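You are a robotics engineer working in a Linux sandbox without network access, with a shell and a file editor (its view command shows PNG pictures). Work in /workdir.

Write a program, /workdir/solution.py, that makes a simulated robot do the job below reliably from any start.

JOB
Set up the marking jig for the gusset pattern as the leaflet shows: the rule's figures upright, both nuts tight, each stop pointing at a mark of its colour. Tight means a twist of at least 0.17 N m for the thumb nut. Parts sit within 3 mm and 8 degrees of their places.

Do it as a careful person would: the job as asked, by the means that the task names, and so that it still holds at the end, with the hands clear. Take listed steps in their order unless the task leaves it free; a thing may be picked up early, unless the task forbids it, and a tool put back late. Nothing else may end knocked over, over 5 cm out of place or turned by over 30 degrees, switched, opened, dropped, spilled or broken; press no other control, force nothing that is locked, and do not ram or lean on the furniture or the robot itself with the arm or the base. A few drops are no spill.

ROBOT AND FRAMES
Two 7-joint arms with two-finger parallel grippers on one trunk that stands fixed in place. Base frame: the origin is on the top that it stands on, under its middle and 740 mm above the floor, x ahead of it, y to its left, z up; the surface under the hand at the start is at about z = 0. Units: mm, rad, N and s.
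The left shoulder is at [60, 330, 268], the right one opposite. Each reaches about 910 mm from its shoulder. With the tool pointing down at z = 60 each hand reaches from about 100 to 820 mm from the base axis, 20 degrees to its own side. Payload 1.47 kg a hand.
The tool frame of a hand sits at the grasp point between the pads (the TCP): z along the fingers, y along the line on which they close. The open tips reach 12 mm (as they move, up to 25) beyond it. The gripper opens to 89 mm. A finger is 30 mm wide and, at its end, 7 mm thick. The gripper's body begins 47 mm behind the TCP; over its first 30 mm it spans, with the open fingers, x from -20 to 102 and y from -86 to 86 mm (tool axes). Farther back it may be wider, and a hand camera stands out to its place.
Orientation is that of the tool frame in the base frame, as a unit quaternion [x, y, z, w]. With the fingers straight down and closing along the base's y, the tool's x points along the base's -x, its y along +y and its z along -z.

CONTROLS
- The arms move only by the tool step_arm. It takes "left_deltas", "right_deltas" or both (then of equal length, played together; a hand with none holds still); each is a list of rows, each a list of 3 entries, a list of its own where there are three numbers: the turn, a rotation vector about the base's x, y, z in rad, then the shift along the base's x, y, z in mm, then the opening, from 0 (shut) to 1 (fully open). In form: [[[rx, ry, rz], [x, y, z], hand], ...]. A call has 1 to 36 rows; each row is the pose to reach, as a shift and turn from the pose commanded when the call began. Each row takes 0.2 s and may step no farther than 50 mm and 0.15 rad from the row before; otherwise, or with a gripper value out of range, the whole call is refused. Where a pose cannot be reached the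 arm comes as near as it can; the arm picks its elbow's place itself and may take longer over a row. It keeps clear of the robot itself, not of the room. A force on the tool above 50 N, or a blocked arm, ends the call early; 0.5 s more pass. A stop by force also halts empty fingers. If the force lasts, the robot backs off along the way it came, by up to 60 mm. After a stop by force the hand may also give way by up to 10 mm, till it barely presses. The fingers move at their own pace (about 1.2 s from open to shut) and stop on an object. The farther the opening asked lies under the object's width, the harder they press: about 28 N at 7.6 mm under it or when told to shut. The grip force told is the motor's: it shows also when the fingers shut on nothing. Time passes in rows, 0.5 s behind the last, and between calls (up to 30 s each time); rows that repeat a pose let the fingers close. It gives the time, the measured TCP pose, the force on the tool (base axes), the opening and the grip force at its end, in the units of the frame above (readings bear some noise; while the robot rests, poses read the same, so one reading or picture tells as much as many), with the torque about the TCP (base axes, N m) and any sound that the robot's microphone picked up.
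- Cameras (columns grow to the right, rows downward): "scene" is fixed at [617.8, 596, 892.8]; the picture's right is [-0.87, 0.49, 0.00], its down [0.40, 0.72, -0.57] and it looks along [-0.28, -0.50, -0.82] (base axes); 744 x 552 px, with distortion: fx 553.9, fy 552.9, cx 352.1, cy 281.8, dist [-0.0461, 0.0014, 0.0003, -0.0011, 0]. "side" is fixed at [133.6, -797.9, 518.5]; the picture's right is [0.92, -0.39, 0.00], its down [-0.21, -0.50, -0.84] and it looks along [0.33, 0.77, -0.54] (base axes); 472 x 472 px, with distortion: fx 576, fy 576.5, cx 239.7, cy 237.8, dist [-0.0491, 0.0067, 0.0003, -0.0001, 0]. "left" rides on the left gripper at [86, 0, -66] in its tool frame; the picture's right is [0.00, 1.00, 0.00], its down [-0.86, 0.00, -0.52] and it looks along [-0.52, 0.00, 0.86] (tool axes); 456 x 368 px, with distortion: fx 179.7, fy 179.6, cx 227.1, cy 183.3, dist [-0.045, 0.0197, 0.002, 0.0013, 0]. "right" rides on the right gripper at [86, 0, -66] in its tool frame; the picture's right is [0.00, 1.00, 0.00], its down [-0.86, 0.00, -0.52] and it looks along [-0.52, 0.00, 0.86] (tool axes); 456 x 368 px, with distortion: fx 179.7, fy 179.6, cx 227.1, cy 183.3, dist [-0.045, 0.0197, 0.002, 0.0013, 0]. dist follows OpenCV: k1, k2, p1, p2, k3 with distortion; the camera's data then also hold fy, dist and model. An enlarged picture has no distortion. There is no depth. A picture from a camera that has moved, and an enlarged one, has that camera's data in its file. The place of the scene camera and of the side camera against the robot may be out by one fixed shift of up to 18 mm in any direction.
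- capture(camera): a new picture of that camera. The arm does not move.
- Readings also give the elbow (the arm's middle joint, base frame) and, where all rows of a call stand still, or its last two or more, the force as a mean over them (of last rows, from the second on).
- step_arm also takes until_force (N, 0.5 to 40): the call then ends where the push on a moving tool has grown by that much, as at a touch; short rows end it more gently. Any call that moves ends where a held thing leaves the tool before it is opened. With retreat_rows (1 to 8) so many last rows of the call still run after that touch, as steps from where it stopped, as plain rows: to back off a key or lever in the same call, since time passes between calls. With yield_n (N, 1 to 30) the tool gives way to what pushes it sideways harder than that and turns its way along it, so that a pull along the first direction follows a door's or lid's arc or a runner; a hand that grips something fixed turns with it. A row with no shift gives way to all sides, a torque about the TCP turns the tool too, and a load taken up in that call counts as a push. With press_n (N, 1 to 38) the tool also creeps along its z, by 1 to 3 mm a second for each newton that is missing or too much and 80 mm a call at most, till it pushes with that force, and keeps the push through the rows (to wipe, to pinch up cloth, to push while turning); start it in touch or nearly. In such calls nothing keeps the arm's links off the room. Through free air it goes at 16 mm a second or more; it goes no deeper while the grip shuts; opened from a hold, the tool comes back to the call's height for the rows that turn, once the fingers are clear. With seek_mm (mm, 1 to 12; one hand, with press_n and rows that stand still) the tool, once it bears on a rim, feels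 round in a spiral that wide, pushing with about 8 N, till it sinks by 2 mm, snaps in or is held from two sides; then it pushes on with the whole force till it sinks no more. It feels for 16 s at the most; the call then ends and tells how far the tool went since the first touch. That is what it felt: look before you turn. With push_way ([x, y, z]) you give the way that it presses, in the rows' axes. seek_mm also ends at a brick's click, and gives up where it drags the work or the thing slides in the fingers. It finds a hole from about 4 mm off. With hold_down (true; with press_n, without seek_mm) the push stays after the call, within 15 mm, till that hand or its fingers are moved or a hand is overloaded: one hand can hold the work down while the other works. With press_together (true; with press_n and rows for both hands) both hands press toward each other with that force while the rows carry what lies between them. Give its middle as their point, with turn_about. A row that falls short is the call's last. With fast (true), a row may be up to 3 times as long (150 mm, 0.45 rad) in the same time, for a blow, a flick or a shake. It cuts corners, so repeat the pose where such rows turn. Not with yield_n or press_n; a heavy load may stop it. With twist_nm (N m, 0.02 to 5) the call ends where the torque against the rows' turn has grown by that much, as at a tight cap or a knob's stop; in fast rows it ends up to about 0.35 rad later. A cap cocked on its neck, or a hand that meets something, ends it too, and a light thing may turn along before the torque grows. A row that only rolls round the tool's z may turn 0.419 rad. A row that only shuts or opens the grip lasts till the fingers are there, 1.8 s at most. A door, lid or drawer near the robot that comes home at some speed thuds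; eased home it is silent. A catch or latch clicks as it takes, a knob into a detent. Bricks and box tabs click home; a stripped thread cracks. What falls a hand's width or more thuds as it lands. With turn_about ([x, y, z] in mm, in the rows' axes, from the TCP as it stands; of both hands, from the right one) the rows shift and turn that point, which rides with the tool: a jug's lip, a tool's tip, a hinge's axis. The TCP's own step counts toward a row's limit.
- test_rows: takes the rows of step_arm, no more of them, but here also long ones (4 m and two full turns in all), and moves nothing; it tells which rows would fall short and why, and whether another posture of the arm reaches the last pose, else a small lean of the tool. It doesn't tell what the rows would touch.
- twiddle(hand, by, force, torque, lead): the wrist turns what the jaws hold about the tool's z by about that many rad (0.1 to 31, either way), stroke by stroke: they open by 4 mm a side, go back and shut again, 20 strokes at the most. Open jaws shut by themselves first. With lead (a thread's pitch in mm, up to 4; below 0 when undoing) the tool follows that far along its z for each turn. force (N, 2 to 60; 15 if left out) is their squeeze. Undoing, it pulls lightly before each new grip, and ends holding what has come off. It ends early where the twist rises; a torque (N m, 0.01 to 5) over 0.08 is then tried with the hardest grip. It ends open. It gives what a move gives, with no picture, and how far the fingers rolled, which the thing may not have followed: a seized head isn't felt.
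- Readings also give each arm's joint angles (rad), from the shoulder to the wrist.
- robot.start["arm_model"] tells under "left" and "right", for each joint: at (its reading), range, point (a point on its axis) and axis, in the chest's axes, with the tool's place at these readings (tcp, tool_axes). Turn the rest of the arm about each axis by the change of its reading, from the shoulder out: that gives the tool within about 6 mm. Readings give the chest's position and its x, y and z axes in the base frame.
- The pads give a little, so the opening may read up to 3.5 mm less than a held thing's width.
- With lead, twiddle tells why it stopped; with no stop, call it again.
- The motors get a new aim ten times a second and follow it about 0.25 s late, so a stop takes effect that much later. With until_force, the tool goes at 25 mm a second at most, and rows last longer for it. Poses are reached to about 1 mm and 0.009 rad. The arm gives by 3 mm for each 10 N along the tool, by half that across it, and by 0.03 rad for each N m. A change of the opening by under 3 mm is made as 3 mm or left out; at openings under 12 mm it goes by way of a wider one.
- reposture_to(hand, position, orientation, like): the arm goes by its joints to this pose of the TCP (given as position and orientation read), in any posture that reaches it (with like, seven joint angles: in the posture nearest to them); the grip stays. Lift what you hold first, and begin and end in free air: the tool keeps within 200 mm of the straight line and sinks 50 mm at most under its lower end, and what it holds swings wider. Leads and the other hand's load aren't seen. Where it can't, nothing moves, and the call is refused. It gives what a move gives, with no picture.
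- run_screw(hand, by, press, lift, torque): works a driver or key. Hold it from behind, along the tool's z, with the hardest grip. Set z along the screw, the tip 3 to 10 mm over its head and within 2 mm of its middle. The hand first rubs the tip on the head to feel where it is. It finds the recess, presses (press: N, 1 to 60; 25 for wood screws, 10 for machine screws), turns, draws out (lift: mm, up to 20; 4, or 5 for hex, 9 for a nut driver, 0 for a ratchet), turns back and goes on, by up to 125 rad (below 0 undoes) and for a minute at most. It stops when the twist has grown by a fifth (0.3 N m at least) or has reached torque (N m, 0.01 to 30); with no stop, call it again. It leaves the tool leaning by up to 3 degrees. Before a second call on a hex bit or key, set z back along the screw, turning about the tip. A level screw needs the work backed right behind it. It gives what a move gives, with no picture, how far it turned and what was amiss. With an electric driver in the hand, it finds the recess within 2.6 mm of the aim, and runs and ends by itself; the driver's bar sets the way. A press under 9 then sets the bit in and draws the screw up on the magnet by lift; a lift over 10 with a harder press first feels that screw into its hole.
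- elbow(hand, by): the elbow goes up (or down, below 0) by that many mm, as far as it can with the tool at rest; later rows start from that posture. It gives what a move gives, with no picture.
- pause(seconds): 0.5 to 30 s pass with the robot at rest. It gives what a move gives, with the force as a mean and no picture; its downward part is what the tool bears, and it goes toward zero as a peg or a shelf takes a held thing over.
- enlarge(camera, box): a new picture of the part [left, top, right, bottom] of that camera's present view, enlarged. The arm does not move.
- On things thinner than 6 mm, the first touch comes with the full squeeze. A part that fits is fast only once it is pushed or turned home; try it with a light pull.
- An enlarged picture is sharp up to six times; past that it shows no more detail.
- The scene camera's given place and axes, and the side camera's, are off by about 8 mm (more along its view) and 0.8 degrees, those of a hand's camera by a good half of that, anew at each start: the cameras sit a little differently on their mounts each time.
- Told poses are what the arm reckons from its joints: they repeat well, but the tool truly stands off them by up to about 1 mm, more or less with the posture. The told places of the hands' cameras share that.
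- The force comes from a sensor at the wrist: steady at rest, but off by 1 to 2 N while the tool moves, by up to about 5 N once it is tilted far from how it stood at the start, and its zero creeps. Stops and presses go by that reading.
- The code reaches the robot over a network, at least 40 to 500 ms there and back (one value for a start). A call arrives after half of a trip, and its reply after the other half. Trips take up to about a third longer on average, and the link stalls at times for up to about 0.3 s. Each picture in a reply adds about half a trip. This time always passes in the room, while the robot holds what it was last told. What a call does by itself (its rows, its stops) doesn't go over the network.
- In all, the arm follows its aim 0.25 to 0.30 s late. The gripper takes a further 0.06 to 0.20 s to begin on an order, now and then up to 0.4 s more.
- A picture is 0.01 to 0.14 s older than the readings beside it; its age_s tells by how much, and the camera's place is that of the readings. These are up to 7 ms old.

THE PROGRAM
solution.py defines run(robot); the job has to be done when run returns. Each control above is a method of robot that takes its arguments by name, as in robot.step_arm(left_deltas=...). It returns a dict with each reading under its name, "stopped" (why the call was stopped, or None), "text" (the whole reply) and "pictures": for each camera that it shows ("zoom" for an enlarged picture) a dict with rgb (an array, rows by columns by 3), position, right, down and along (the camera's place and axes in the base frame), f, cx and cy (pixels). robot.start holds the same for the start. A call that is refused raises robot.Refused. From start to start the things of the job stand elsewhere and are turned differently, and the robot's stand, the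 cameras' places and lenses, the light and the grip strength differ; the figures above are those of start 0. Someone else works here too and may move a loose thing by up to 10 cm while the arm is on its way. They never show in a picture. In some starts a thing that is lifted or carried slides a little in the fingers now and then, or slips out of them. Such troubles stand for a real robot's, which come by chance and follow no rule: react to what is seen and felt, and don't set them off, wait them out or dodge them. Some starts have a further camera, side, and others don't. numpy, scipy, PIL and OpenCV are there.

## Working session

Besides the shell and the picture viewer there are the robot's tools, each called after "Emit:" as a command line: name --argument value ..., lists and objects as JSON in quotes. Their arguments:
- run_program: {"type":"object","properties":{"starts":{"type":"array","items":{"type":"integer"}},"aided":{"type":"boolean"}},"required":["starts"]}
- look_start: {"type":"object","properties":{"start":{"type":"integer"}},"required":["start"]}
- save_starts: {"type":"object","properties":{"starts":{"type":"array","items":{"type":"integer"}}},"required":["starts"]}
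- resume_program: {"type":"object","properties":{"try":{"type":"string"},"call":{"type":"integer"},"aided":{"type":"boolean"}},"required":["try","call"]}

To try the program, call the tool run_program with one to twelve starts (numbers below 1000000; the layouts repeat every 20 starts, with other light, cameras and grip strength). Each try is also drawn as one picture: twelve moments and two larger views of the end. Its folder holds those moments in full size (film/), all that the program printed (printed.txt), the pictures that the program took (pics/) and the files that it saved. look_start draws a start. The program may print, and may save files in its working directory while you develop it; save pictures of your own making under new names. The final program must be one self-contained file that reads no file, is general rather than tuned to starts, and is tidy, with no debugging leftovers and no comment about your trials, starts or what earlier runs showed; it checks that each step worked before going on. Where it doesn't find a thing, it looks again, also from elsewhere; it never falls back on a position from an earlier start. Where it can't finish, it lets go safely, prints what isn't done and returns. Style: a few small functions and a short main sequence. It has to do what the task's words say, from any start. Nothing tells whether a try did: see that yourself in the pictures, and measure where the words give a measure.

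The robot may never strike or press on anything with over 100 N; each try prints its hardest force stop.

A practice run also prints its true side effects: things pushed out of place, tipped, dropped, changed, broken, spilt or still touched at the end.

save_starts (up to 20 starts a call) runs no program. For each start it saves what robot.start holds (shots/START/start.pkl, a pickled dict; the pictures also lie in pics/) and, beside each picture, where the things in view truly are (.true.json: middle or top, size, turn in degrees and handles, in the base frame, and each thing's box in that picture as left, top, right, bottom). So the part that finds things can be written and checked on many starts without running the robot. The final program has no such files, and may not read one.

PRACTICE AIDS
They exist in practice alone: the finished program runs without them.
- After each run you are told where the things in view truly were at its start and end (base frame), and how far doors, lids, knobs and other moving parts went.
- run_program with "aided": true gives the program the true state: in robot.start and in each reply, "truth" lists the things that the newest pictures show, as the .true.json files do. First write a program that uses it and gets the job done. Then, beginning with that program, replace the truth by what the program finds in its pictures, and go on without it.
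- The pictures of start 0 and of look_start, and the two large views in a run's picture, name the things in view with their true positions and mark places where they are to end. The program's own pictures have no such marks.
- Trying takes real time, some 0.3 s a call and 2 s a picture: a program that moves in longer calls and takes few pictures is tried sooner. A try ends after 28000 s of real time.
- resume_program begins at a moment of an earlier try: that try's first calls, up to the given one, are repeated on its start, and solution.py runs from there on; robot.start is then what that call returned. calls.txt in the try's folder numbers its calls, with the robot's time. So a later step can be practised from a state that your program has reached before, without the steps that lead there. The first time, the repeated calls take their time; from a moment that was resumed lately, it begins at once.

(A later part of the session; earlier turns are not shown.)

```bash
cd /workdir; cat src/e_arm.py src/f_bench.py
```

```text
# ---------------------------------------------------------------- one arm

OPEN = 88.8
DOWN = pose(turn=(0, np.pi, 0))


class Trouble(Exception):
    """A step did not go as planned."""


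def pointing_down(x, y, z, yaw=0.0):
    return flat(x, y, z, yaw) @ DOWN


def twist_between(A, B):
    """The part of the turn from A to B that is a roll about the tool's z."""
    x, y, z, w = Rotation.from_matrix(A[:3, :3].T @ B[:3, :3]).as_quat(canonical=True)
    return 2 * np.arctan2(z, w)


def between(A, B, twist, part):
    """The pose part of the way from A to B, with this much roll in all."""
    swing = turn_between(A @ flat(0, 0, 0, twist), B)
    T = pose(turn=swing * part) @ A @ flat(0, 0, 0, twist * part)
    T[:3, 3] = A[:3, 3] + part * (B[:3, 3] - A[:3, 3])
    return T


def rows_between(A, B, stride, twist=None):
    """Poses that lead straight from A to B, at most a stride apart."""
    twist = twist_between(A, B) if twist is None else twist
    swing = norm(turn_between(A @ flat(0, 0, 0, twist), B))
    n = int(np.ceil(max(gap(A, B)[0] / stride, (abs(twist) + swing) / 0.145, 1)))
    return [between(A, B, twist, k / n) for k in range(1, n + 1)]


class Chain:
    """Kinematics of one arm."""

    def __init__(self, start, side):
        model = start["arm_model"][side]
        chest = pose(start["chest position"])
        self.at, self.range = np.array(model["at"]), np.array(model["range"])
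        self.points, self.axes = apply(chest, model["point"]), unit(np.array(model["axis"]))
        self.tool = chest @ frame(model["tcp"], *unit(np.array(model["tool_axes"][1:])))
        self.shoulder, self.sense = self.points[0], np.sign(self.axes[0, 2])

    def forward(self, q):
        """The tool's pose, and a point and the direction of each joint's axis."""
        T, points, axes = np.eye(4), [], []
        for point, axis, angle in zip(self.points, self.axes, q - self.at):
            points.append(T[:3, :3] @ point + T[:3, 3])
            axes.append(T[:3, :3] @ axis)
            joint = pose(turn=axis * angle)
            joint[:3, 3] = point - joint[:3, :3] @ point
            T = T @ joint
        return T @ self.tool, np.array(points), np.array(axes)

    def solve(self, goal):
        """Joints that reach the goal with the elbow up, or None if it is out of reach."""
        wrist = apply(goal, (0, 0, -250)) - self.shoulder
        if not 180 < norm(wrist) < 720:
            return None
        q = np.array([self.sense * np.arctan2(wrist[1], wrist[0]), 0.1, 0, 1.8, 0, 1.2, 0])
        q[6] = self.sense * twist_between(self.forward(q)[0], goal)
        for _ in range(30):
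            T, points, axes = self.forward(q)
            miss = np.r_[(goal[:3, 3] - T[:3, 3]) / 300, turn_between(T, goal)]
            J = np.vstack([np.cross(axes, T[:3, 3] - points).T / 300, axes.T])
            rise = np.r_[np.cross(axes[:3], points[3] - points[:3])[:, 2] / 400, 0, 0, 0, 0] - 0.1 * q * np.eye(7)[2]
            step = J.T @ inv(J @ J.T + 1e-3 * np.eye(6)) @ miss + rise - inv(J.T @ J + 1e-6 * np.eye(7)) @ J.T @ J @ rise
            q = q + step * min(1, 0.5 / (abs(step).max() + 1e-9))
            q[:6] = np.clip(q[:6], self.range[:6, 0] + 0.1, self.range[:6, 1] - 0.1)
            if abs(step).max() < 3e-3:
                break
        q[6] = (q[6] + np.pi) % (2 * np.pi) - np.pi
        return q if norm(miss) < 0.01 else None

    def twist_to(self, q, goal):
        """The roll that leads from these joints to the goal without passing the wrist's stop."""
        start, end = self.forward(q)[0], self.solve(goal)
        short = twist_between(start, goal)
        halfway = start if end is None else self.forward((q + end) / 2)[0]
        return min(short, short - np.copysign(2 * np.pi, short), key=lambda t: gap(between(start, goal, t, 0.5), halfway)[1])


class Arm:
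    """Moves one hand to poses in the base frame and takes its pictures."""

    def __init__(self, robot, side):
        self.robot, self.side, self.reply = robot, side, robot.start
        self.chain = Chain(robot.start, side)
        self.outward = np.sign(self.chain.shoulder[1])
        self.home = np.array([340, 230 * self.outward, 260])
        self.lens, self.mount, self.grey = robot.start["pictures"][side], MOUNT, None
        self.pose, self.asked, self.parked = self.measured(), OPEN, False
        self.camera_offset = (told_camera(self.lens) @ inv(MOUNT))[:3, 3] - self.pose[:3, 3]
        self.part, self.hold = None, None

    def reading(self, name):
        return np.array(self.reply[f"{self.side}_{name}"])

    @property
    def opening(self):
        return float(self.reading("width"))

    def measured(self):
        return pose(self.reading("position"), Rotation.from_quat(self.reading("orientation")).as_rotvec())

    def distance_to(self, points):
        return norm(points[..., :2] - self.chain.shoulder[:2], axis=-1)

    def wrist(self, tool):
        """The frame of the wrist's housing, which stands out toward the shoulder."""
        inward = (self.chain.shoulder - tool[:3, 3]) * (1, 1, 0)
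        return frame(tool[:3, 3], unit(np.cross(tool[:3, 2], inward)), tool[:3, 2])

    def reposture(self, joints):
        """Swing the elbow so that the joints come near these, with the tool staying where it is."""
        orientation = Rotation.from_matrix(self.pose[:3, :3]).as_quat().tolist()
        with contextlib.suppress(self.robot.Refused):
            self.robot.reposture_to(hand=self.side, position=self.pose[:3, 3].tolist(), orientation=orientation, like=joints)
        self.settle()

    def settle(self):
        self.reply = self.robot.pause(seconds=0.5)
        self.pose = self.measured()

    def deltas(self, poses):
        """The rows for these poses; their turns run on past half a circle."""
        rows, turn = [], np.zeros(3)
        for T in poses:
            short = turn_between(self.pose, T)
            turn = short + 2 * np.pi * unit(short) * round((turn - short) @ unit(short) / (2 * np.pi))
            rows.append([turn.tolist(), (T[:3, 3] - self.pose[:3, 3]).tolist(), self.asked / OPEN])
        return {f"{self.side}_deltas": rows}

    def can_play(self, poses):
        every = -(-len(poses) // 36)
        return f"{self.side} hand would fall short" not in self.robot.test_rows(**self.deltas(poses[::-every][::-1]))

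    def play(self, poses, **options):
        """Go through the poses, one a row. False if the call was stopped or fell short."""
        self.parked = False
        for start in range(0, len(poses), 36):
            batch = poses[start:start + 36]
            self.reply = self.robot.step_arm(**self.deltas(batch), **options)
            self.pose = batch[-1]
            distance, angle = gap(self.pose, self.measured())
            if self.reply["stopped"] or distance > 4 or angle > 2:
                self.settle()
                return False
        return True

    def feel(self, goal, stride=5.0, force=5.0):
        """Go straight to the goal, but stop at a touch. Returns how far short of it the tool ends."""
        self.play(rows_between(self.pose, goal, stride), until_force=force)
        return gap(self.pose, goal)[0]

    def grip(self, opening):
        self.asked = float(np.clip(opening, 0, OPEN))
        self.play([self.pose])

    def grips(self, width):
        return width - 3.8 < self.opening < width + 2 and self.reading("gripper_force") > 5

    def stroke(self, start, by, torque):
        """Roll back to the start, grip what is between the fingers and screw it on. True if the twist rose to the torque."""
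        self.play(rows_between(self.pose, start, 5))
        self.reply = self.robot.twiddle(hand=self.side, by=float(by), lead=1.0, torque=torque)
        stopped, self.asked = self.reply["stopped"], self.opening
        self.settle()
        return "twist" in (stopped or "")

    def picture(self, box):
        picture = self.robot.enlarge(camera=self.side, box=[float(b) for b in box])["pictures"]["zoom"]
        self.pose = shifted(told_camera(picture) @ inv(MOUNT), -self.camera_offset)
        return View(picture, self.pose, self.mount, self.opening, self.grey)

    def zoom(self, point, radius):
        """An enlarged picture of what lies within the radius of a point."""
        local = apply(inv(self.pose @ self.mount), point)
        size = np.array(self.lens["rgb"].shape[1::-1])
        half = size * np.clip(self.lens["f"] * radius * norm(local) / local[2] ** 2 / size[1], 1 / 12, 0.47)
        middle = np.clip((self.lens["cx"], self.lens["cy"]) + self.lens["f"] * local[:2] / local[2], half, size - half)
        return self.picture([*(middle - half), *(middle + half)])

    def tiles(self):
        """Four enlarged pictures that cover the camera's view."""
        size = np.array(self.lens["rgb"].shape[1::-1])
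        corners = itertools.product((0.01, 0.47), (0.01, 0.25))
        return [self.picture([*(size * corner), *(size * np.add(corner, 0.52))]) for corner in corners]


# ---------------------------------------------------------------- the bench, and moving about it

class Bench:
    """The two arms and what is known of the things before them."""

    def __init__(self, robot):
        self.arms = [Arm(robot, "left"), Arm(robot, "right")]
        self.stand = [Thing(TABLE, np.eye(4)), Thing(TRUNK, np.eye(4))]
        self.jig = self.leaflet = self.top = None
        self.trays, self.parts = [], []
        self.hints = {}
        self.chance = np.random.default_rng(0)

    def things(self, but=None):
        return [t for t in (*self.stand, self.jig, self.leaflet, *self.trays, *self.parts) if t not in (None, but)]

    def near(self, point, reach, but=None):
        """The things that may hide some of what lies within the reach of a point."""
        return [t for t in self.things(but)[2:] if norm(t.centre - point) < t.shape.radius + reach + 60]

    def beside(self, part):
        return self.near(part.centre, part.shape.radius, part)

    def loose(self, kind):
        return [part for part in self.parts if part.kind is kind and part.place is None]

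    def missing(self):
        return [kind for kind in KINDS for _ in range(kind.count - sum(part.kind is kind for part in self.parts))]

    def forget(self, part):
        self.parts.remove(part)
        self.hints[part.kind] = part.pose

    def move_jig(self, T):
        self.jig.pose = T
        for part in self.parts:
            if part.place is not None:
                part.pose = T @ part.place

    def nearest_arm(self, point):
        return min(self.arms, key=lambda arm: arm.distance_to(point))


def routes(bench, arm, A, B, twist, part=None, hold=None):
    """Ways from A up, across and down to B that keep the hand and its part clear, the lowest first."""
    space = Space(bench.things(part))
    hand = hand_shape(round(max(arm.asked, 0 if part else arm.opening) / 4) * 4 + 2)

    def room(T):
        least = space.clearance(hand, T, space.clearance(WRIST, arm.wrist(T), 14))
        least = min(least, (arm.distance_to(apply(T, (0, 0, -250))) - 200) / 4)
        return space.clearance(part.shape, T @ hold, least) if part else least

    def needed(T):
        return min(13, *(had - 1 + norm((T - end)[:2, 3]) / 10 + gap(T, end)[1] / 8 for end, had in ends))
    ends = [(T, room(T)) for T in (A, B)]
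    for height, detour in itertools.product((0, 110, 150, 200, 260, 330), (False, True)):
        up, over = (lifted(T, max(0, height - T[2, 3])) for T in (A, B))
        middle = between(up, over, twist, 0.5)
        middle[:2, 3] = arm.home[:2] if detour else middle[:2, 3]
        across = rows_between(up, middle, 48, twist / 2) + rows_between(middle, over, 48, twist / 2)
        rows = rows_between(A, up, 30) + [up] + across + [over] + rows_between(over, B, 25)
        if all(room(T) > needed(T) for T in rows):
            yield rows


def way_to(bench, arm, goal, then=()):
    """Rows that bring the hand to the goal so that it can go on through the further poses; None if there are none."""
    twist = arm.chain.twist_to(arm.reading("joint angles"), goal)
    ways = itertools.islice(routes(bench, arm, arm.pose, goal, twist, arm.part, arm.hold), 4)
    return next((rows for rows in ways if arm.can_play([*rows, *then])), None)


def go(bench, arm, goal):
    rows = way_to(bench, arm, goal)
    if not rows or not arm.play(rows):
        raise Trouble(f"the {arm.side} hand {'was stopped on its' if rows else 'has no free'} way")


def park(bench, arm):
    """Take the hand to its side of the bench and lean the upper arm away from the middle."""
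    if not arm.parked:
        arm.asked = OPEN
        go(bench, arm, pointing_down(290, 600 * arm.outward, 280, np.radians(230) * arm.outward))
        arm.reposture([0.3, -0.85, -0.85, 2.25, -0.65, 1.5, 0.6])
        arm.parked = True


def make_way(bench, arm):
    for other in bench.arms:
        if other is not arm:
            park(bench, other)


def travel(bench, arm, goal):
    make_way(bench, arm)
    go(bench, arm, goal)


def look_from(bench, arm, point, distance, turn):
    """Bring the camera to about this distance from the point: beyond it, or so many degrees around it."""
    away = point - arm.chain.shoulder
    T = pointing_down(0, 0, 0, np.arctan2(away[1], away[0]) + np.pi + np.radians(turn))
    T[:3, 3] = point - T[:3, :3] @ (MOUNT[:3, 3] + distance * unit(np.array([-0.45, 0, 1])))
    T[2, 3] = max(T[2, 3], 160)
    arm.asked, space = OPEN, Space(bench.things())
    for pull in (0, 0.15, 0.3, 0.5, 0.75, 1):
        goal = shifted(T, pull * (arm.home - T[:3, 3]))
        if strain(arm, goal, space) < 1.5 and space.clearance(hand_shape(OPEN), goal, 25) > 24:
            with contextlib.suppress(Trouble):
                return travel(bench, arm, goal)
    raise Trouble(f"the {arm.side} hand finds no place to look from")


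def strain(arm, tool, space):
    """How awkward a pose is for the arm: 0 if easy, infinite if out of reach."""
    q = arm.chain.solve(tool)
    if q is None or space.clearance(WRIST, arm.wrist(tool), 8) < 8:
        return np.inf
    over = np.maximum(0, (1 - q[3], q[3] - 2.7, abs(q[4]) - 1, 0.35 - q[5], abs(q[6]) - 1.6, abs(q[6]) - 2.5))
    return over @ (2.5, 3, 0.4, 2, 0.4, 4)


# ---------------------------------------------------------------- taking stock

OVERLOOKS = ((330, 330, 0), (420, 250, 180), (380, 400, 90), (380, 150, -90))


def overview(bench, attempt):
    """For each arm, pictures of its side of the bench from high up; each attempt looks from elsewhere."""
    x, y, yaw = OVERLOOKS[attempt % len(OVERLOOKS)]
    views = {}
    for arm in sorted(bench.arms, key=lambda arm: arm.parked):
        arm.asked = OPEN
        travel(bench, arm, pointing_down(x, y * arm.outward, 380, np.radians(yaw) * arm.outward))
        views[arm] = arm.tiles()
        if arm.grey is None:
            arm.grey = grey_of(views[arm])
        for view in views[arm]:
            view.grey = arm.grey
    return views


def set_camera(bench, arm, far_views, attempt):
    """Find how the camera sits on the hand, and with it the jig's exact pose. True if the pictures then agree."""
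    close_views = []
    for x, distance, turn in ((-110, 230, -135), (110, 300, -45), (-110, 300, 45), (110, 230, 135)):
        point = apply(bench.jig.pose, (x, 0, 20))
        look_from(bench, arm, point, distance + 30 * attempt, turn)
        close_views.append(arm.zoom(point, 125))
    views, found = close_views + far_views, []
    for turn in (0, np.pi):
        T, mount = calibrate(bench.jig.pose @ flat(0, 0, 0, turn), views)
        found.append((min(edge_match(JIG, T, [view]) for view in close_views), T, mount))
    merit, bench.jig.pose, arm.mount = max(found, key=first)
    for view in views:
        view.mount = arm.mount
    return merit > 0.55


def find_tray(shape, plan, side, views):
    rough = find_rectangle(np.isin(plan, ("wood", "cream", "gold", "brown", "red")) * side, 155, 105)
    poses = [fit(shape, rough @ flat(0, 0, 0, turn), views, (6, 6, 0.3, 0.1, 0.1, 2), slides=(10, 6)) for turn in (0, np.pi)]
    return Thing(shape, max(poses, key=lambda T: edge_match(shape, T, views)))


def survey(bench):
    """Find the jig, the leaflet and the trays, set both cameras, and find the parts."""
    for attempt in range(3):
        tiles = overview(bench, attempt)
        views = sum(tiles.values(), [])
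        plan = plan_of(views)
        bench.top = find_table(plan)
        bench.leaflet = Thing(LEAFLET, find_leaflet(views))
        bench.jig = Thing(JIG, find_rectangle((plan == "pale") * bench.top, 190, 72))
        if all(set_camera(bench, arm, tiles[arm], attempt) for arm in reversed(tiles)):
            break
    else:
        raise Trouble("the jig was not found")
    bench.leaflet.pose, plan = find_leaflet(views), plan_of(views)
    leftward = PLAN[..., 1] > bench.jig.pose[1, 3]
    bench.trays = [find_tray(shape, plan, bench.top * side, tiles[arm])
                   for shape, side, arm in zip((LEFT_TRAY, RIGHT_TRAY), (leftward, ~leftward), bench.arms)]
    for kind, place in ((RULE, (0, -19, 21)), (PATTERN, (0, 59, 21)), (PENCIL, (-110, -79, 7))):
        bench.hints[kind] = bench.trays[0].pose @ pose(place)
    search(bench, views)


def likely_places(bench, views, spare):
    """Where the plan shows the colours of missing parts that no known thing explains: kinds, point and rough pose."""
    wanted = [kind for kind in bench.missing() if kind not in bench.hints]
    plan = plan_of(views, [bench.leaflet, *bench.parts] + [Thing(kind.shape, T) for kind, T in bench.hints.items()])
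    places = []
    for colour in dict.fromkeys(kind.colours[0] for kind in wanted):
        kinds, share = [kind for kind in wanted if kind.colours[0] == colour], (plan == colour) * bench.top
        if kinds[0] in (RULE, PATTERN):
            share *= JIG.solids[0].distance(apply(inv(bench.jig.pose), PLAN.reshape(-1, 3))).reshape(share.shape) > 8 \
                if colour == "pale" else True
            T = lifted(find_rectangle(share, *kinds[0].shape.corners.max(0)[:2]), 15)
            places.append((kinds, T[:3, 3], T))
        else:
            radius = min(kind.shape.radius for kind in kinds)
            places += [(list(dict.fromkeys(kinds)), point, None) for point in find_blobs(share, radius, len(kinds) + spare)]
    return places


def identify(bench, kinds, point, hint, views):
    """Add the missing part that these views show near the point, if they show one."""
    best = SURE, None, None
    for kind in kinds:
        if kind in bench.missing() and best[0] < 0.85:
            best = max(best, (*locate(kind, point, views, bench.near(point, kind.shape.radius), hint), kind), key=first)
    _, T, kind = best
    if kind:
        part = Thing(kind.shape, T, kind)
        if all(norm(other.centre - part.centre) > 8 for other in bench.parts):
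            bench.parts.append(part)


def inspect(bench, places, attempt):
    """Look at the places from three sides, group by group, and add the parts that lie there."""
    while places:
        arm = min((bench.nearest_arm(point) for _, point, _ in places), key=lambda arm: arm.parked)
        points = np.array([point for _, point, _ in places])
        own = np.array([bench.nearest_arm(point) is arm for point in points])
        chosen = own & (norm(points - np.median(points[own], 0), axis=1) < 260)
        chosen[own.argmax()] |= not chosen.any()
        group, places = list(itertools.compress(places, chosen)), list(itertools.compress(places, ~chosen))
        middle = (points[chosen].min(0) + points[chosen].max(0)) / 2
        radii = [1.2 * max(kind.shape.radius for kind in kinds) + 18 for kinds, _, _ in group]
        shots = []
        for turn in np.array((-120, 0, 120)) + (0, 20, -20)[attempt % 3]:
            look_from(bench, arm, middle, 250 if len(group) == 1 and radii[0] < 100 else 320, turn)
            shots.append([arm.zoom(point, radius) for point, radius in zip([middle, *points[chosen]], [220, *radii])])
        wide_views, *close_views = map(list, zip(*shots))
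        for tray in bench.trays:
            if norm(tray.centre - middle) < 120:
                tray.pose = fit(tray.shape, tray.pose, wide_views, (2, 2, 0.3, 0.1, 0.1, 0.7), bench.parts, (4,))
        for place, views in zip(group, close_views):
            identify(bench, *place, views)


def search(bench, views=None):
    """Look for the parts that aren't accounted for: where they are expected, and then all over the bench."""
    for attempt in range(5):
        places = [([kind], apply(T, kind.shape.centre), T) for kind, T in bench.hints.items()]
        if views:
            places += likely_places(bench, views, attempt)
        bench.hints = {}
        inspect(bench, places, attempt)
        if not bench.missing():
            return
        views = sum(overview(bench, attempt).values(), []) if attempt < 4 else None
```

```bash
cd /workdir; cat src/g_plan.py src/h_work.py src/z_dev.py
```

```text
# ---------------------------------------------------------------- choosing how to move a part

@dataclass(eq=False)
class Grasp:
    """The tool's pose in a part's frame, the part's width there, and the opening to come and go with."""
    pose: np.ndarray
    width: float
    opening: float
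    cost: float

    @property
    def hand(self):
        return hand_shape(self.opening, self.width + 5)


@functools.cache
def ways_to_hold(kind):
    """For each direction from which the fingers can take the kind by a waist, its grasps, the firmest first."""
    ways = []
    for middle, half, axis, cost in kind.waists:
        closing, u, v = np.roll(np.eye(3), -axis, 0)
        width, tip = 2 * half[axis], fingertip(2 * half[axis])
        face = middle + np.array([a * u + b * v for a, b in itertools.product(np.linspace(-0.9, 0.9, 10), repeat=2)]) * half
        for angle, sign in itertools.product(np.radians(range(0, 360, 10)), (1, -1) if kind.likeness == 1 else (1,)):
            z, grasps = np.cos(angle) * u + np.sin(angle) * v, []
            extent = abs(z) @ half
            for depth, side in itertools.product(np.arange(extent + 1.5, 3.4 - extent, -max(1.5, extent / 7)), (0, -6, 6, -12, 12)):
                T = frame(middle + z * (depth - tip), sign * closing, z) @ pose((side, 0, 0))
                local = apply(inv(T), face)
                cover = np.mean((abs(local[:, 0]) < 15) & (abs(local[:, 2] - tip + 20) < 20))
                if cover > 0.25 and width < 75:
                    firmness = cost + 2.5 * (1 - cover) ** 2 + 0.02 * abs(side) + 0.01 * (extent - depth)
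                    grasps += [Grasp(T, width, width + play, firmness + extra) for play, extra in ((11, 0), (6, 0.6))]
            if grasps:
                ways.append(sorted(grasps, key=lambda grasp: grasp.cost))
    return ways


def lookout(tool):
    """Where the hand waits and looks before it goes to this pose."""
    return lifted(backed(tool, 55), 60)


class Stance:
    """A way of holding a part at one pose, and what that costs in strain and in lack of room."""

    def __init__(self, part, way, T, space, cost, place=None):
        self.part, self.way, self.pose, self.space, self.cost, self.place = part, way, T, space, cost, place
        self.strains, self.squeezes = {}, {}

    def strain(self, arm):
        if arm not in self.strains:
            self.strains[arm] = strain(arm, self.pose @ self.way[0].pose, self.space) + 0.1 * arm.parked
        return self.strains[arm]

    def tightness(self, grasp):
        if grasp not in self.squeezes:
            tool, least = lifted(self.pose, self.part.kind.drop) @ grasp.pose, 3.5
            for T in (tool, backed(tool, 12), backed(tool, 35), lifted(tool, 20), lookout(tool)):
                least = self.space.clearance(grasp.hand, T, least, 0.7) if least > 0.7 else least
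            self.squeezes[grasp] = 0.3 * (3.5 - least) ** 2 if least > 0.7 else np.inf
        return self.squeezes[grasp]


@dataclass
class Leg:
    """One move of a part by one hand."""
    arm: Arm
    grasp: Grasp
    take: Stance
    give: Stance


def uprightness(up):
    """0 for a part that stands upright, 1 for one that lies, 2 for one that is upside down."""
    return round(np.arccos(np.clip(up[2], -1, 1)) / (np.pi / 2))


def resting_poses(bench, part, next_arm):
    """Costs and poses for putting the part aside on clear bench, where the next arm can take it up."""
    spots = PLAN[::10, ::10][(bench.top & np.roll(bench.top, 40, 1) & np.roll(bench.top, -40, 1))[::10, ::10]] * (1, 1, 0.3)
    room = np.min([t.shape.distance(apply(inv(t.pose), spots)) for t in bench.things()[1:]], 0)
    costs = np.where(room > part.shape.radius + 12, (np.maximum(0, 130 - room) / 70) ** 2, np.inf)
    costs += norm(spots - part.centre, axis=1) / 600
    for arm in (bench.nearest_arm(part.centre), next_arm):
        costs += np.maximum(0, abs(arm.distance_to(spots) - 430) - 110) / 80
    found, before = [], uprightness(part.pose[2])
    while len(found) < 48 * len(part.kind.rests) and costs.min() < np.inf:
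        spot, cost = spots[costs.argmin()], costs.min() + 3.5 + 3 * part.moves
        costs[norm(spots - spot, axis=1) < 110] = np.inf
        for up, yaw in itertools.product(part.kind.rests, np.radians(range(0, 360, 30))):
            R = flat(0, 0, 0, yaw) @ standing_on(up)
            T = shifted(R, (*(spot - apply(R, part.shape.centre))[:2], -apply(R, part.shape.corners)[:, 2].min()))
            inward = max(0, R[:2, 2] @ unit(next_arm.chain.shoulder - spot)[:2])
            no_gain = (3 + 3 * before + 5 * part.moves) * (uprightness(up) >= before)
            found.append((cost + 3 * uprightness(up) + no_gain + inward, T, None))
    return found


def pairings(bench, part, ends, doubt):
    """Stances for taking the part and for giving it up at one of the ends, paired, with the cost of their leaning."""
    kind, crowded, free = part.kind, Space(bench.things()), Space(bench.things(part))
    ups, steepest = np.reshape([T[2, :3] for _, T, _ in ends], (-1, 3)), max(kind.lean, 62)
    for way in ways_to_hold(kind):
        tool, takes, gives = way[0].pose, [], []
        for T in (part.pose @ turn for turn in kind.turns):
            if lean_of(T @ tool) < steepest:
                cost = 1.2 * (lean_of(T @ tool) / 45) ** 2 + doubt * bench.chance.random()
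                takes.append(Stance(part, way, T, crowded, cost))
        for cost, T, place in itertools.compress(ends, (ups @ tool[:3, 2] < -np.cos(np.radians(steepest))) & bool(takes)):
            lean, camera_down = lean_of(T @ tool), max(0, -(T @ tool)[2, 0])
            if place is None:
                gives.append(Stance(part, way, T, free, cost + (lean / 45) ** 2))
            elif lean <= kind.lean:
                gives.append(Stance(part, way, T, free, cost + 2 * (lean / 45) ** 2 + 1.5 * camera_down, place))
        yield from ((take.cost + give.cost, take, give) for take in takes for give in gives)


def cheapest(pairs, arms):
    best, least = None, np.inf
    for (base, take, give), arm in itertools.product(pairs, arms):
        if base >= least:
            break
        for stance in (take, give):
            base += stance.strain(arm) if base < least else 0
        for grasp in take.way:
            cost = base + grasp.cost
            if cost >= least:
                break
            for stance in (take, give):
                cost += stance.tightness(grasp) if cost < least else 0
            if cost < least:
                best, least = Leg(arm, grasp, take, give), cost
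    return best


def out_of_reach(bench, leg):
    """The stance that the arm can't get to along a free way, if there is one."""
    arm, part = leg.arm, leg.take.part
    take, give = leg.take.pose @ leg.grasp.pose, leg.give.pose @ leg.grasp.pose
    make_way(bench, arm)
    arm.asked, taking = leg.grasp.opening, [backed(take, 35), take]
    if not way_to(bench, arm, lookout(take), taking):
        return leg.take
    start, end = lifted(take, RISE), lifted(give, part.kind.entry + HOVER)
    carries = routes(bench, arm, start, end, arm.chain.twist_to(arm.chain.solve(take), end), part, inv(leg.grasp.pose))
    if not any(way_to(bench, arm, lookout(take), taking + rows + [give, lookout(give)]) for rows in itertools.islice(carries, 3)):
        return leg.give
    return None


def choose_leg(bench, jobs, doubt):
    """The best leg for one of the jobs, each a part with its possible ends; None if there is none."""
    pairs = sorted((pair for part, ends in jobs for pair in pairings(bench, part, ends, doubt)), key=first)
    for _ in range(20):
        leg = cheapest(pairs, bench.arms)
        stance = leg and out_of_reach(bench, leg)
        if not stance:
            return leg
        stance.strains[leg.arm] = np.inf


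def plan_move(bench, kind, place, doubt):
    """A leg that fits a part of this kind, or makes that easier: by turning it, passing it on or clearing its neighbour."""
    goal, parts = bench.jig.pose @ place, bench.loose(kind)
    next_arm = bench.nearest_arm(goal[:3, 3])
    seats = [(0, goal @ turn, place @ turn) for turn in kind.turns]
    leg = choose_leg(bench, [(part, seats + resting_poses(bench, part, next_arm)) for part in parts], doubt)
    if not leg:
        def distance(other):
            return min(norm(other.centre - point) for point in [goal[:3, 3]] + [part.centre for part in parts])
        for other in sorted((p for p in bench.parts if p.place is None and p not in parts and distance(p) < 130), key=distance):
            leg = leg or choose_leg(bench, [(other, resting_poses(bench, other, next_arm))], doubt)
    if not leg:
        raise Trouble(f"no grasp reaches the {kind.name}")
    return leg


# ---------------------------------------------------------------- moving a part

RISE, HOVER = 45, 25
STUD_THREAD = 6


def look_at(bench, arm, part, spread, views=()):
    """Take one more picture of a part that lies about where it is expected, and correct its pose."""
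    views = [*views, arm.zoom(part.centre, 1.15 * part.shape.radius + 8)]
    merit, T = refit(part.kind, part.pose, views, bench.beside(part), spread)
    if merit < 0.55:
        raise Trouble(f"the {part.kind.name} is not where it was expected")
    part.pose = T
    return views


def reach_for(bench, arm, part, grasp_pose, spread):
    """Bring the open fingers around the part, looking twice on the way."""
    expected = part.pose
    travel(bench, arm, lookout(part.pose @ grasp_pose))
    views = look_at(bench, arm, part, spread)
    if arm.feel(backed(part.pose @ grasp_pose, 35), 10) > 3:
        raise Trouble(f"something is in the way of the {part.kind.name}")
    look_at(bench, arm, part, spread, views)
    distance, angle = gap(part.pose, expected)
    if distance > 6 or angle > 8:
        raise Trouble(f"the {part.kind.name} has moved")
    if arm.feel(part.pose @ grasp_pose, 2.5, 4) > 2.5 + part.kind.drop / 4:
        raise Trouble(f"the fingers don't get around the {part.kind.name}")


def take(bench, leg):
    """Grip the part and lift it."""
    arm, part, grasp = leg.arm, leg.take.part, leg.grasp
    part.pose = leg.take.pose
    reach_for(bench, arm, part, grasp.pose, (2, 2, 1.5, 1, 1, 3) if part.shape.radius < 100 else (2, 2, 1, 0.3, 0.2, 0.7))
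    arm.grip(grasp.width - part.kind.squeeze)
    if not arm.grips(grasp.width):
        raise Trouble(f"the fingers missed the {part.kind.name}")
    arm.part, arm.hold = part, inv(arm.pose) @ part.pose
    arm.hold[1, 3] = inv(grasp.pose)[1, 3]
    if arm.feel(lifted(arm.pose, RISE), 5, 12) > 5 or not arm.grips(grasp.width):
        raise Trouble(f"the {part.kind.name} did not come up")


def aim(bench, leg):
    """See how the part sits in the fingers and where the jig lies; returns the tool's pose with the part at its end."""
    arm, part, kind = leg.arm, leg.take.part, leg.take.part.kind
    part.pose = arm.pose @ arm.hold
    views = [arm.zoom(part.centre, 1.15 * part.shape.radius + 12)]
    spread = np.array((2, 0.5, 2, 1.5, 5, 1.5)) * (1, 1, 1, *[min(1, 50 / part.shape.radius)] * 3)
    merit, T = refit(kind, arm.pose @ arm.hold, views, bench.beside(part), spread, arm.pose)
    if merit < 0.7:
        slid = refit(kind, arm.pose @ arm.hold, views, bench.beside(part), spread * (4, 1, 3, 1, 3, 1), arm.pose)
        merit, T = max((merit, T), slid, key=first)
    if merit < 0.5 or not arm.grips(leg.grasp.width):
        raise Trouble(f"the {kind.name} has slipped")
    part.pose, arm.hold = T, inv(arm.pose) @ T
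    if leg.give.place is None:
        return leg.give.pose @ inv(arm.hold)
    if part.shape.radius < 100:
        views.append(arm.zoom(apply(bench.jig.pose, leg.give.place[:3, 3]), 130))
    bench.move_jig(fit(JIG, bench.jig.pose, views, (1.5, 1.5, 0.7, 0.1, 0.1, 0.4), bench.parts))
    return bench.jig.pose @ leg.give.place @ inv(arm.hold)


def deliver(bench, leg):
    """Carry the part over its end, line it up, and lower it till it or a finger touches."""
    arm, part, kind = leg.arm, leg.take.part, leg.take.part.kind
    entry = 0 if leg.give.place is None else kind.entry
    travel(bench, arm, lifted(leg.give.pose @ inv(arm.hold), kind.entry + HOVER))
    for _ in range(3):
        for look in range(4):
            goal = aim(bench, leg)
            if look and offset(kind, part.pose, lifted(goal @ arm.hold, entry + 6), 0.2) < 0.8:
                break
            if Space(bench.things(part)).clearance(leg.grasp.hand, lifted(goal, kind.drop), 1) < -1.5:
                raise Trouble(f"the {kind.name} has slid too far in the fingers")
            arm.feel(lifted(goal, entry + 6))
        if arm.feel(lifted(goal, -1.5), 1.5, 4) < kind.drop + 4.5:
            part.pose = goal @ arm.hold
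            return
        arm.feel(lifted(goal, entry + 12), 5, 12)
    raise Trouble(f"the {kind.name} does not go in")


def offset(kind, T, goal, height_share=0.6):
    """How far the farthest corner of a part lies from where it would be at the goal; height counts less."""
    corners = kind.shape.corners * (Z if kind.likeness > 2 else 1)
    return min(norm((apply(T, corners) - apply(goal @ turn, corners)) * (1, 1, height_share), axis=1).max() for turn in kind.turns[:2])


def let_go(arm, opening):
    arm.part = None
    arm.grip(opening)
    start = arm.pose
    arm.feel(backed(start, 35), 5, 10)
    arm.play(rows_between(arm.pose, lookout(start), 25))


def put_back(bench, leg):
    """After trouble: lower what the hand still holds where it came from, let go, and have the part looked for."""
    arm, part = leg.arm, leg.take.part
    if arm.part and arm.grips(leg.grasp.width):
        with contextlib.suppress(Trouble):
            if arm.pose[2, 3] > (leg.take.pose @ leg.grasp.pose)[2, 3] + 15 or gap(arm.pose @ arm.hold, leg.take.pose)[0] > 15:
                travel(bench, arm, lifted(leg.take.pose @ inv(arm.hold), RISE))
        arm.feel(lifted(arm.pose, -arm.pose[2, 3]), 3, 4)
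    if arm.part:
        part.pose = arm.pose @ arm.hold
        part.pose[2, 3] = min(part.pose[2, 3], 25)
    let_go(arm, leg.grasp.opening)
    bench.forget(part)


def move(bench, leg):
    part = leg.take.part
    try:
        take(bench, leg)
        deliver(bench, leg)
    except Trouble:
        put_back(bench, leg)
        raise
    let_go(leg.arm, leg.grasp.opening)
    part.moves += 1
    try:
        look_at(bench, leg.arm, part, (1.5, 1.5, 1, 2, 2, 2) if part.shape.radius < 100 else (1, 1, 1, 0.5, 0.5, 0.3))
    except Trouble:
        bench.forget(part)
        raise


def put_in_place(bench, kind, place):
    """Bring a part of this kind to its place, given in the jig's frame, and return it."""
    setbacks = 0
    for _ in range(12):
        try:
            if bench.hints or not bench.loose(kind):
                search(bench)
            for part in bench.parts:
                if part.kind is kind and offset(kind, part.pose, bench.jig.pose @ place) < kind.leeway:
                    part.place = place
                    return part
            if not bench.loose(kind):
                break
            move(bench, plan_move(bench, kind, place, 0.7 * setbacks))
        except Trouble as trouble:
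            print(f"Trying again: {trouble}.")
            setbacks += 1
    raise Trouble(f"the {kind.name} could not be {'fitted' if bench.loose(kind) else 'found'}")


def plan_strokes(bench, nut):
    """An arm, the grasp with which its strokes on the nut begin, and how far it is free to roll from there."""
    space = Space(bench.things(nut))
    grasps = np.array([pointing_down(0, 0, fingertip(24) - 2.5) @ turn for turn in NUT.turns])
    arms = sorted(bench.arms, key=lambda arm: arm.distance_to(nut.centre) + 200 * arm.parked)
    for steps, arm in itertools.product((10, 6, 3), arms):
        costs = [strain(arm, T, space) + 9 * (space.clearance(hand_shape(38), T, 3) < 3) for T in nut.pose @ grasps]
        for cost, k in sorted((np.roll(costs, -k)[:steps + 1].max(), k) for k in range(len(grasps))):
            if cost < 2.5:
                make_way(bench, arm)
                arm.asked, stroke = 36, nut.pose @ np.roll(grasps, -k, 0)[:steps + 1]
                if way_to(bench, arm, lookout(stroke[0]), stroke):
                    return arm, grasps[k], steps * 2 * np.pi / len(grasps)
    raise Trouble("no hand has room to turn the nut")


def tighten(bench, nut):
    """Screw a nut that rests on its stud down until the twist rises, and give it one more hard stroke."""
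    nut.pose, seat = bench.jig.pose @ nut.place, lifted(nut.place, -STUD_THREAD)
    arm, grasp_pose, sweep = plan_strokes(bench, nut)
    reach_for(bench, arm, nut, grasp_pose, (1.5, 1.5, 0.1, 0.01, 0.01, 0.01))
    start = arm.pose
    firm = any(arm.stroke(start, sweep, 0.2) for _ in range(int(2 * np.pi * (STUD_THREAD + 2) / sweep)))
    arm.stroke(start, 0.7, 0.26)
    let_go(arm, 36)
    nut.pose = bench.jig.pose @ seat
    look_at(bench, arm, nut, (0.5, 0.5, 3, 1, 1, 1))
    if not firm or offset(NUT, nut.pose, bench.jig.pose @ seat) > 2:
        raise Trouble("a nut could not be tightened")
    nut.place = seat


# ---------------------------------------------------------------- the job

def read_marks(bench):
    """For each kind of stop, the slots (their x in the jig) that face the pattern's marks of its colour."""
    pattern = next(part for part in bench.parts if part.kind is PATTERN)
    arm = min(bench.arms, key=lambda arm: arm.distance_to(pattern.centre) + 200 * arm.parked)
    views = []
    for turn in (0, 90, -90, 45):
        look_from(bench, arm, pattern.centre, 260, turn)
        views += [arm.zoom(apply(pattern.pose, (x, 20, 2)), 85) for x in (-65, 65)]
        T = fit(pattern.shape, pattern.pose, views, (2, 2, 0.5, 0.1, 0.1, 0.5), bench.beside(pattern))
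        slots = {kind: SLOTS[marks_seen(kind.colours, apply(T, PATTERN.marks), views) > 0.45] for kind in STOPS}
        if all(len(slots[kind]) == kind.count for kind in STOPS):
            return slots
    raise Trouble("the pattern's marks could not be read")


def disturbed(bench):
    """Look over the jig from two sides; returns the parts that have left their places."""
    found = []
    for side in (-1, 1):
        parts = [part for part in bench.parts if part.place is not None and part.kind not in (RULE, PATTERN, NUT)
                 and side * (part.place[0, 3] - 1) > 0]
        middle = apply(bench.jig.pose, (90 * side, 0, 20))
        arm, shots = min(bench.arms, key=lambda arm: arm.distance_to(middle) + 200 * arm.parked), []
        for turn in (-70, 70):
            look_from(bench, arm, middle, 280, turn)
            shots.append([arm.zoom(middle, 150)] + [arm.zoom(part.centre, 1.15 * part.shape.radius + 15) for part in parts])
        wide_views, *close_views = map(list, zip(*shots))
        bench.move_jig(fit(JIG, bench.jig.pose, wide_views, (1.5, 1.5, 1, 0.1, 0.1, 0.4), bench.parts))
        for part, views in zip(parts, close_views):
            merit, T = refit(part.kind, part.pose, views, bench.beside(part), (1.5, 1.5, 1, 2, 2, 2))
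            if merit < 0.55 or offset(part.kind, T, part.pose) > part.kind.leeway:
                found.append(part)
    return found


def assemble(bench):
    """The leaflet's steps, in its order."""
    put_in_place(bench, RULE, flat(0, 23, 20))
    for x in (-168, 168):
        tighten(bench, put_in_place(bench, NUT, flat(x, 23, 23 + STUD_THREAD)))
    put_in_place(bench, FENCE, flat(-165, -40, 20))
    put_in_place(bench, PATTERN, flat(0, -23, 20))
    for kind, slots in read_marks(bench).items():
        for x in slots:
            put_in_place(bench, kind, flat(x, 52, 20))
    put_in_place(bench, SQUARE, flat(38, -20.2, 22))
    for x in (-85, 108):
        put_in_place(bench, WEIGHT, flat(x, -27, 22))
    put_in_place(bench, PENCIL, flat(172, -45, 20))


def recheck(bench):
    for _ in range(3):
        strays = [(part, part.place) for part in disturbed(bench)]
        if not strays:
            return
        for part, place in strays:
            bench.forget(part)
            put_in_place(bench, part.kind, place)
    raise Trouble("parts keep leaving their places")


def run(robot):
    bench = Bench(robot)
    try:
        survey(bench)
        assemble(bench)
        recheck(bench)
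        print("The jig is set up.")
    except (Trouble, robot.Refused) as trouble:
        undone = [kind.name for kind in KINDS if bench.loose(kind) or kind in bench.missing()]
        print(f"Not done: {trouble}. Still to be fitted: {', '.join(undone) or 'nothing'}.")
    for arm in bench.arms:
        with contextlib.suppress(Trouble, robot.Refused):
            park(bench, arm)


# ================================================================ DEV ONLY
import pickle as _pk, time as _tm, traceback as _tb
_F = open("dev.txt", "w", buffering=1); _LOG = []; _S = {"n": 0, "t": 0, "truth": [], "bench": None}
def _say(*a): print(f"[{_S['n']:4d} {_S['t']:6.0f}]", *a, file=_F)
class _Spy:
    def __init__(s, r): s.r, s.start, s.Refused = r, r.start, r.Refused
    def __getattr__(s, name):
        def call(**k):
            _S["n"] += 1
            try: r = getattr(s.r, name)(**k)
            except s.r.Refused as e: _say("REFUSED", name, str(e)[:200]); raise
            _S["t"] = r.get("time_s", _S["t"])
            if r.get("truth"): _S["truth"] = r["truth"]
            side = k.get("hand") or ("left" if "left_deltas" in k else "right")
            if r.get("stopped") or r.get("sound") or r.get("sounds"):
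                _say("   stop", name, side, str(r.get("stopped"))[:110], r.get(side + "_position"), r.get(side + "_contact_force"), r.get("sound") or r.get("sounds") or "")
            if name == "test_rows":
                for key in r:
                    if "fall short" in key: _say("   test", key[:5], len(k[side + "_deltas"]), str(r[key])[:130])
            return r
        return call
def _p(T): return f"{T[:3, 3].round(1)} yaw{np.degrees(yaw_of(T)):.1f} up{np.degrees(np.arccos(T[2, 2].clip(-1, 1))):.1f}"
def _tr(kind, T):
    c = apply(T, kind.shape.centre); w = kind.name.split()
    ts = [t for t in _S["truth"] if all(x in t["name"] for x in w)]
    if not ts: return ""
    t = min(ts, key=lambda t: norm(c - t["centre"])); e = c - t["centre"]
    return f"| err {e.round(1)} tyaw {t['yaw']} ttilt {t.get('tilt')}" if norm(e) < 30 else "| no truth near"
def _vs(views): return [dict(id=v.id, f=v.f, centre=v.centre, tool=v.tool, mount=v.mount, opening=v.opening, grey=v.grey) for v in views]
def _os(others): return [(o.kind.name if o.kind else [k for k, v in globals().items() if v is o.shape][0], o.pose) for o in others]
def _wrap(name, after=None, before=None, owner=None):
    f = getattr(owner, name) if owner else globals()[name]
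    def g(*a, **k):
        if before: before(*a, **k)
        t = _tm.process_time()
        try: r = f(*a, **k)
        except Trouble as e:
            if not getattr(e, "said", 0): e.said = 1; _say("TROUBLE in", name, e)
            raise
        if after: after(r, _tm.process_time() - t, *a, **k)
        return r
    setattr(owner, name, g) if owner else globals().__setitem__(name, g)
_wrap("picture", lambda v, dt, *a: setattr(v, "id", _S["n"]), owner=Arm)
_depth = [0]
def _refit(r, dt, kind, T, views, others, spread, axes=None):
    if _depth[0]: return
    _LOG.append(("refit", _S["n"], kind.name, T, _vs(views), _os(others), spread, axes, r))
    _say(f"   see {kind.name} m{r[0]:.2f} d{(r[1][:3, 3] - T[:3, 3]).round(1)} a{gap(T, r[1])[1]:.1f} {_p(r[1])}", _tr(kind, r[1]))
_wrap("refit", _refit)
def _locate(r, dt, kind, place, views, others, hint=None):
    _depth[0] = 0; _LOG.append(("locate", _S["n"], kind.name, place, _vs(views), _os(others), hint, r))
    _say(f"   locate {kind.name} at {place.round()} m{r[0]:.2f} {_p(r[1])} {dt:.1f}s", _tr(kind, r[1]))
_wrap("locate", _locate, lambda *a: _depth.__setitem__(0, 1))
def _leg(leg, dt, *a):
    g = leg.grasp
    _say(f"LEG {leg.take.part.kind.name} {leg.arm.side} from {_p(leg.take.pose)} w{g.width:.1f}/{g.opening:.0f} gc{g.cost:.1f} lean{lean_of(leg.take.pose @ g.pose):.0f}>{lean_of(leg.give.pose @ g.pose):.0f} str {leg.take.strain(leg.arm):.1f} {leg.give.strain(leg.arm):.1f} tight {leg.take.tightness(g):.1f} {leg.give.tightness(g):.1f}", "SEAT" if leg.give.place is not None else "REST", _p(leg.give.pose), f"{dt:.1f}s")
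_wrap("plan_move", _leg)
def _state(b): return [(o.kind.name if o.kind else None, o.pose, o.place) for o in b.things()]
_wrap("choose_leg", None, lambda b, *a: _LOG.append(("state", _S["n"], _state(b), b.top)))
_wrap("feel", lambda r, dt, arm, goal, *a: r > 0.01 and _say(f"   feel short {r:.1f} at {arm.pose[:3, 3].round(1)} F{arm.reading('contact_force')}"), owner=Arm)
_wrap("play", lambda r, dt, arm, poses, **k: not r and not k and _say(f"   PLAY failed {arm.side} {np.round(gap(arm.pose, poses[-1]), 1)} q{arm.reading('joint angles').round(2)}"), owner=Arm)
_wrap("grip", lambda r, dt, arm, w: _say(f"   grip {w:.1f} -> {arm.opening} {arm.reading('gripper_force')}N F{arm.reading('contact_force')} at {arm.pose[:3, 3].round(1)} q{arm.reading('joint angles').round(1)}"), owner=Arm)
_wrap("stroke", lambda r, dt, arm, *a: _say(f"   stroke {a[1]:.1f} {r} z{arm.pose[2, 3]:.1f}"), owner=Arm)
_wrap("set_camera", lambda r, dt, b, arm, *a: _say("camera", arm.side, r, _p(b.jig.pose), (inv(MOUNT) @ arm.mount)[:3, 3].round(1)))
_wrap("move_jig", None, lambda b, T: _say(f"   jig d{(T[:3, 3] - b.jig.pose[:3, 3]).round(1)} a{gap(T, b.jig.pose)[1]:.2f}"), owner=Bench)
_wrap("search", lambda r, dt, b, *a: _say("searched; missing", [k.name for k in b.missing()], "leaflet", _p(b.leaflet.pose), "trays", [_p(t.pose) for t in b.trays]))
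_wrap("put_in_place", lambda r, dt, b, kind, place: _say(f"PLACED {kind.name} off {offset(kind, r.pose, b.jig.pose @ place):.1f}"))
_wrap("read_marks", lambda r, dt, b: _say("marks", {k.name: (v / 25.4 + 6).round() for k, v in r.items()}))
_wrap("plan_strokes", lambda r, dt, *a: _say("STROKES", r[0].side, round(r[2], 2)))
_wrap("disturbed", lambda r, dt, b: _say("disturbed", [p.kind.name for p in r]))
for _n in ("take", "deliver", "move", "tighten", "go", "look_from", "survey", "recheck"): _wrap(_n)
_run = run
def run(robot):
    try: _run(_Spy(robot))
    except Exception: _say(_tb.format_exc()); raise
    finally: _pk.dump(_LOG, open("log.pkl", "wb"))
```

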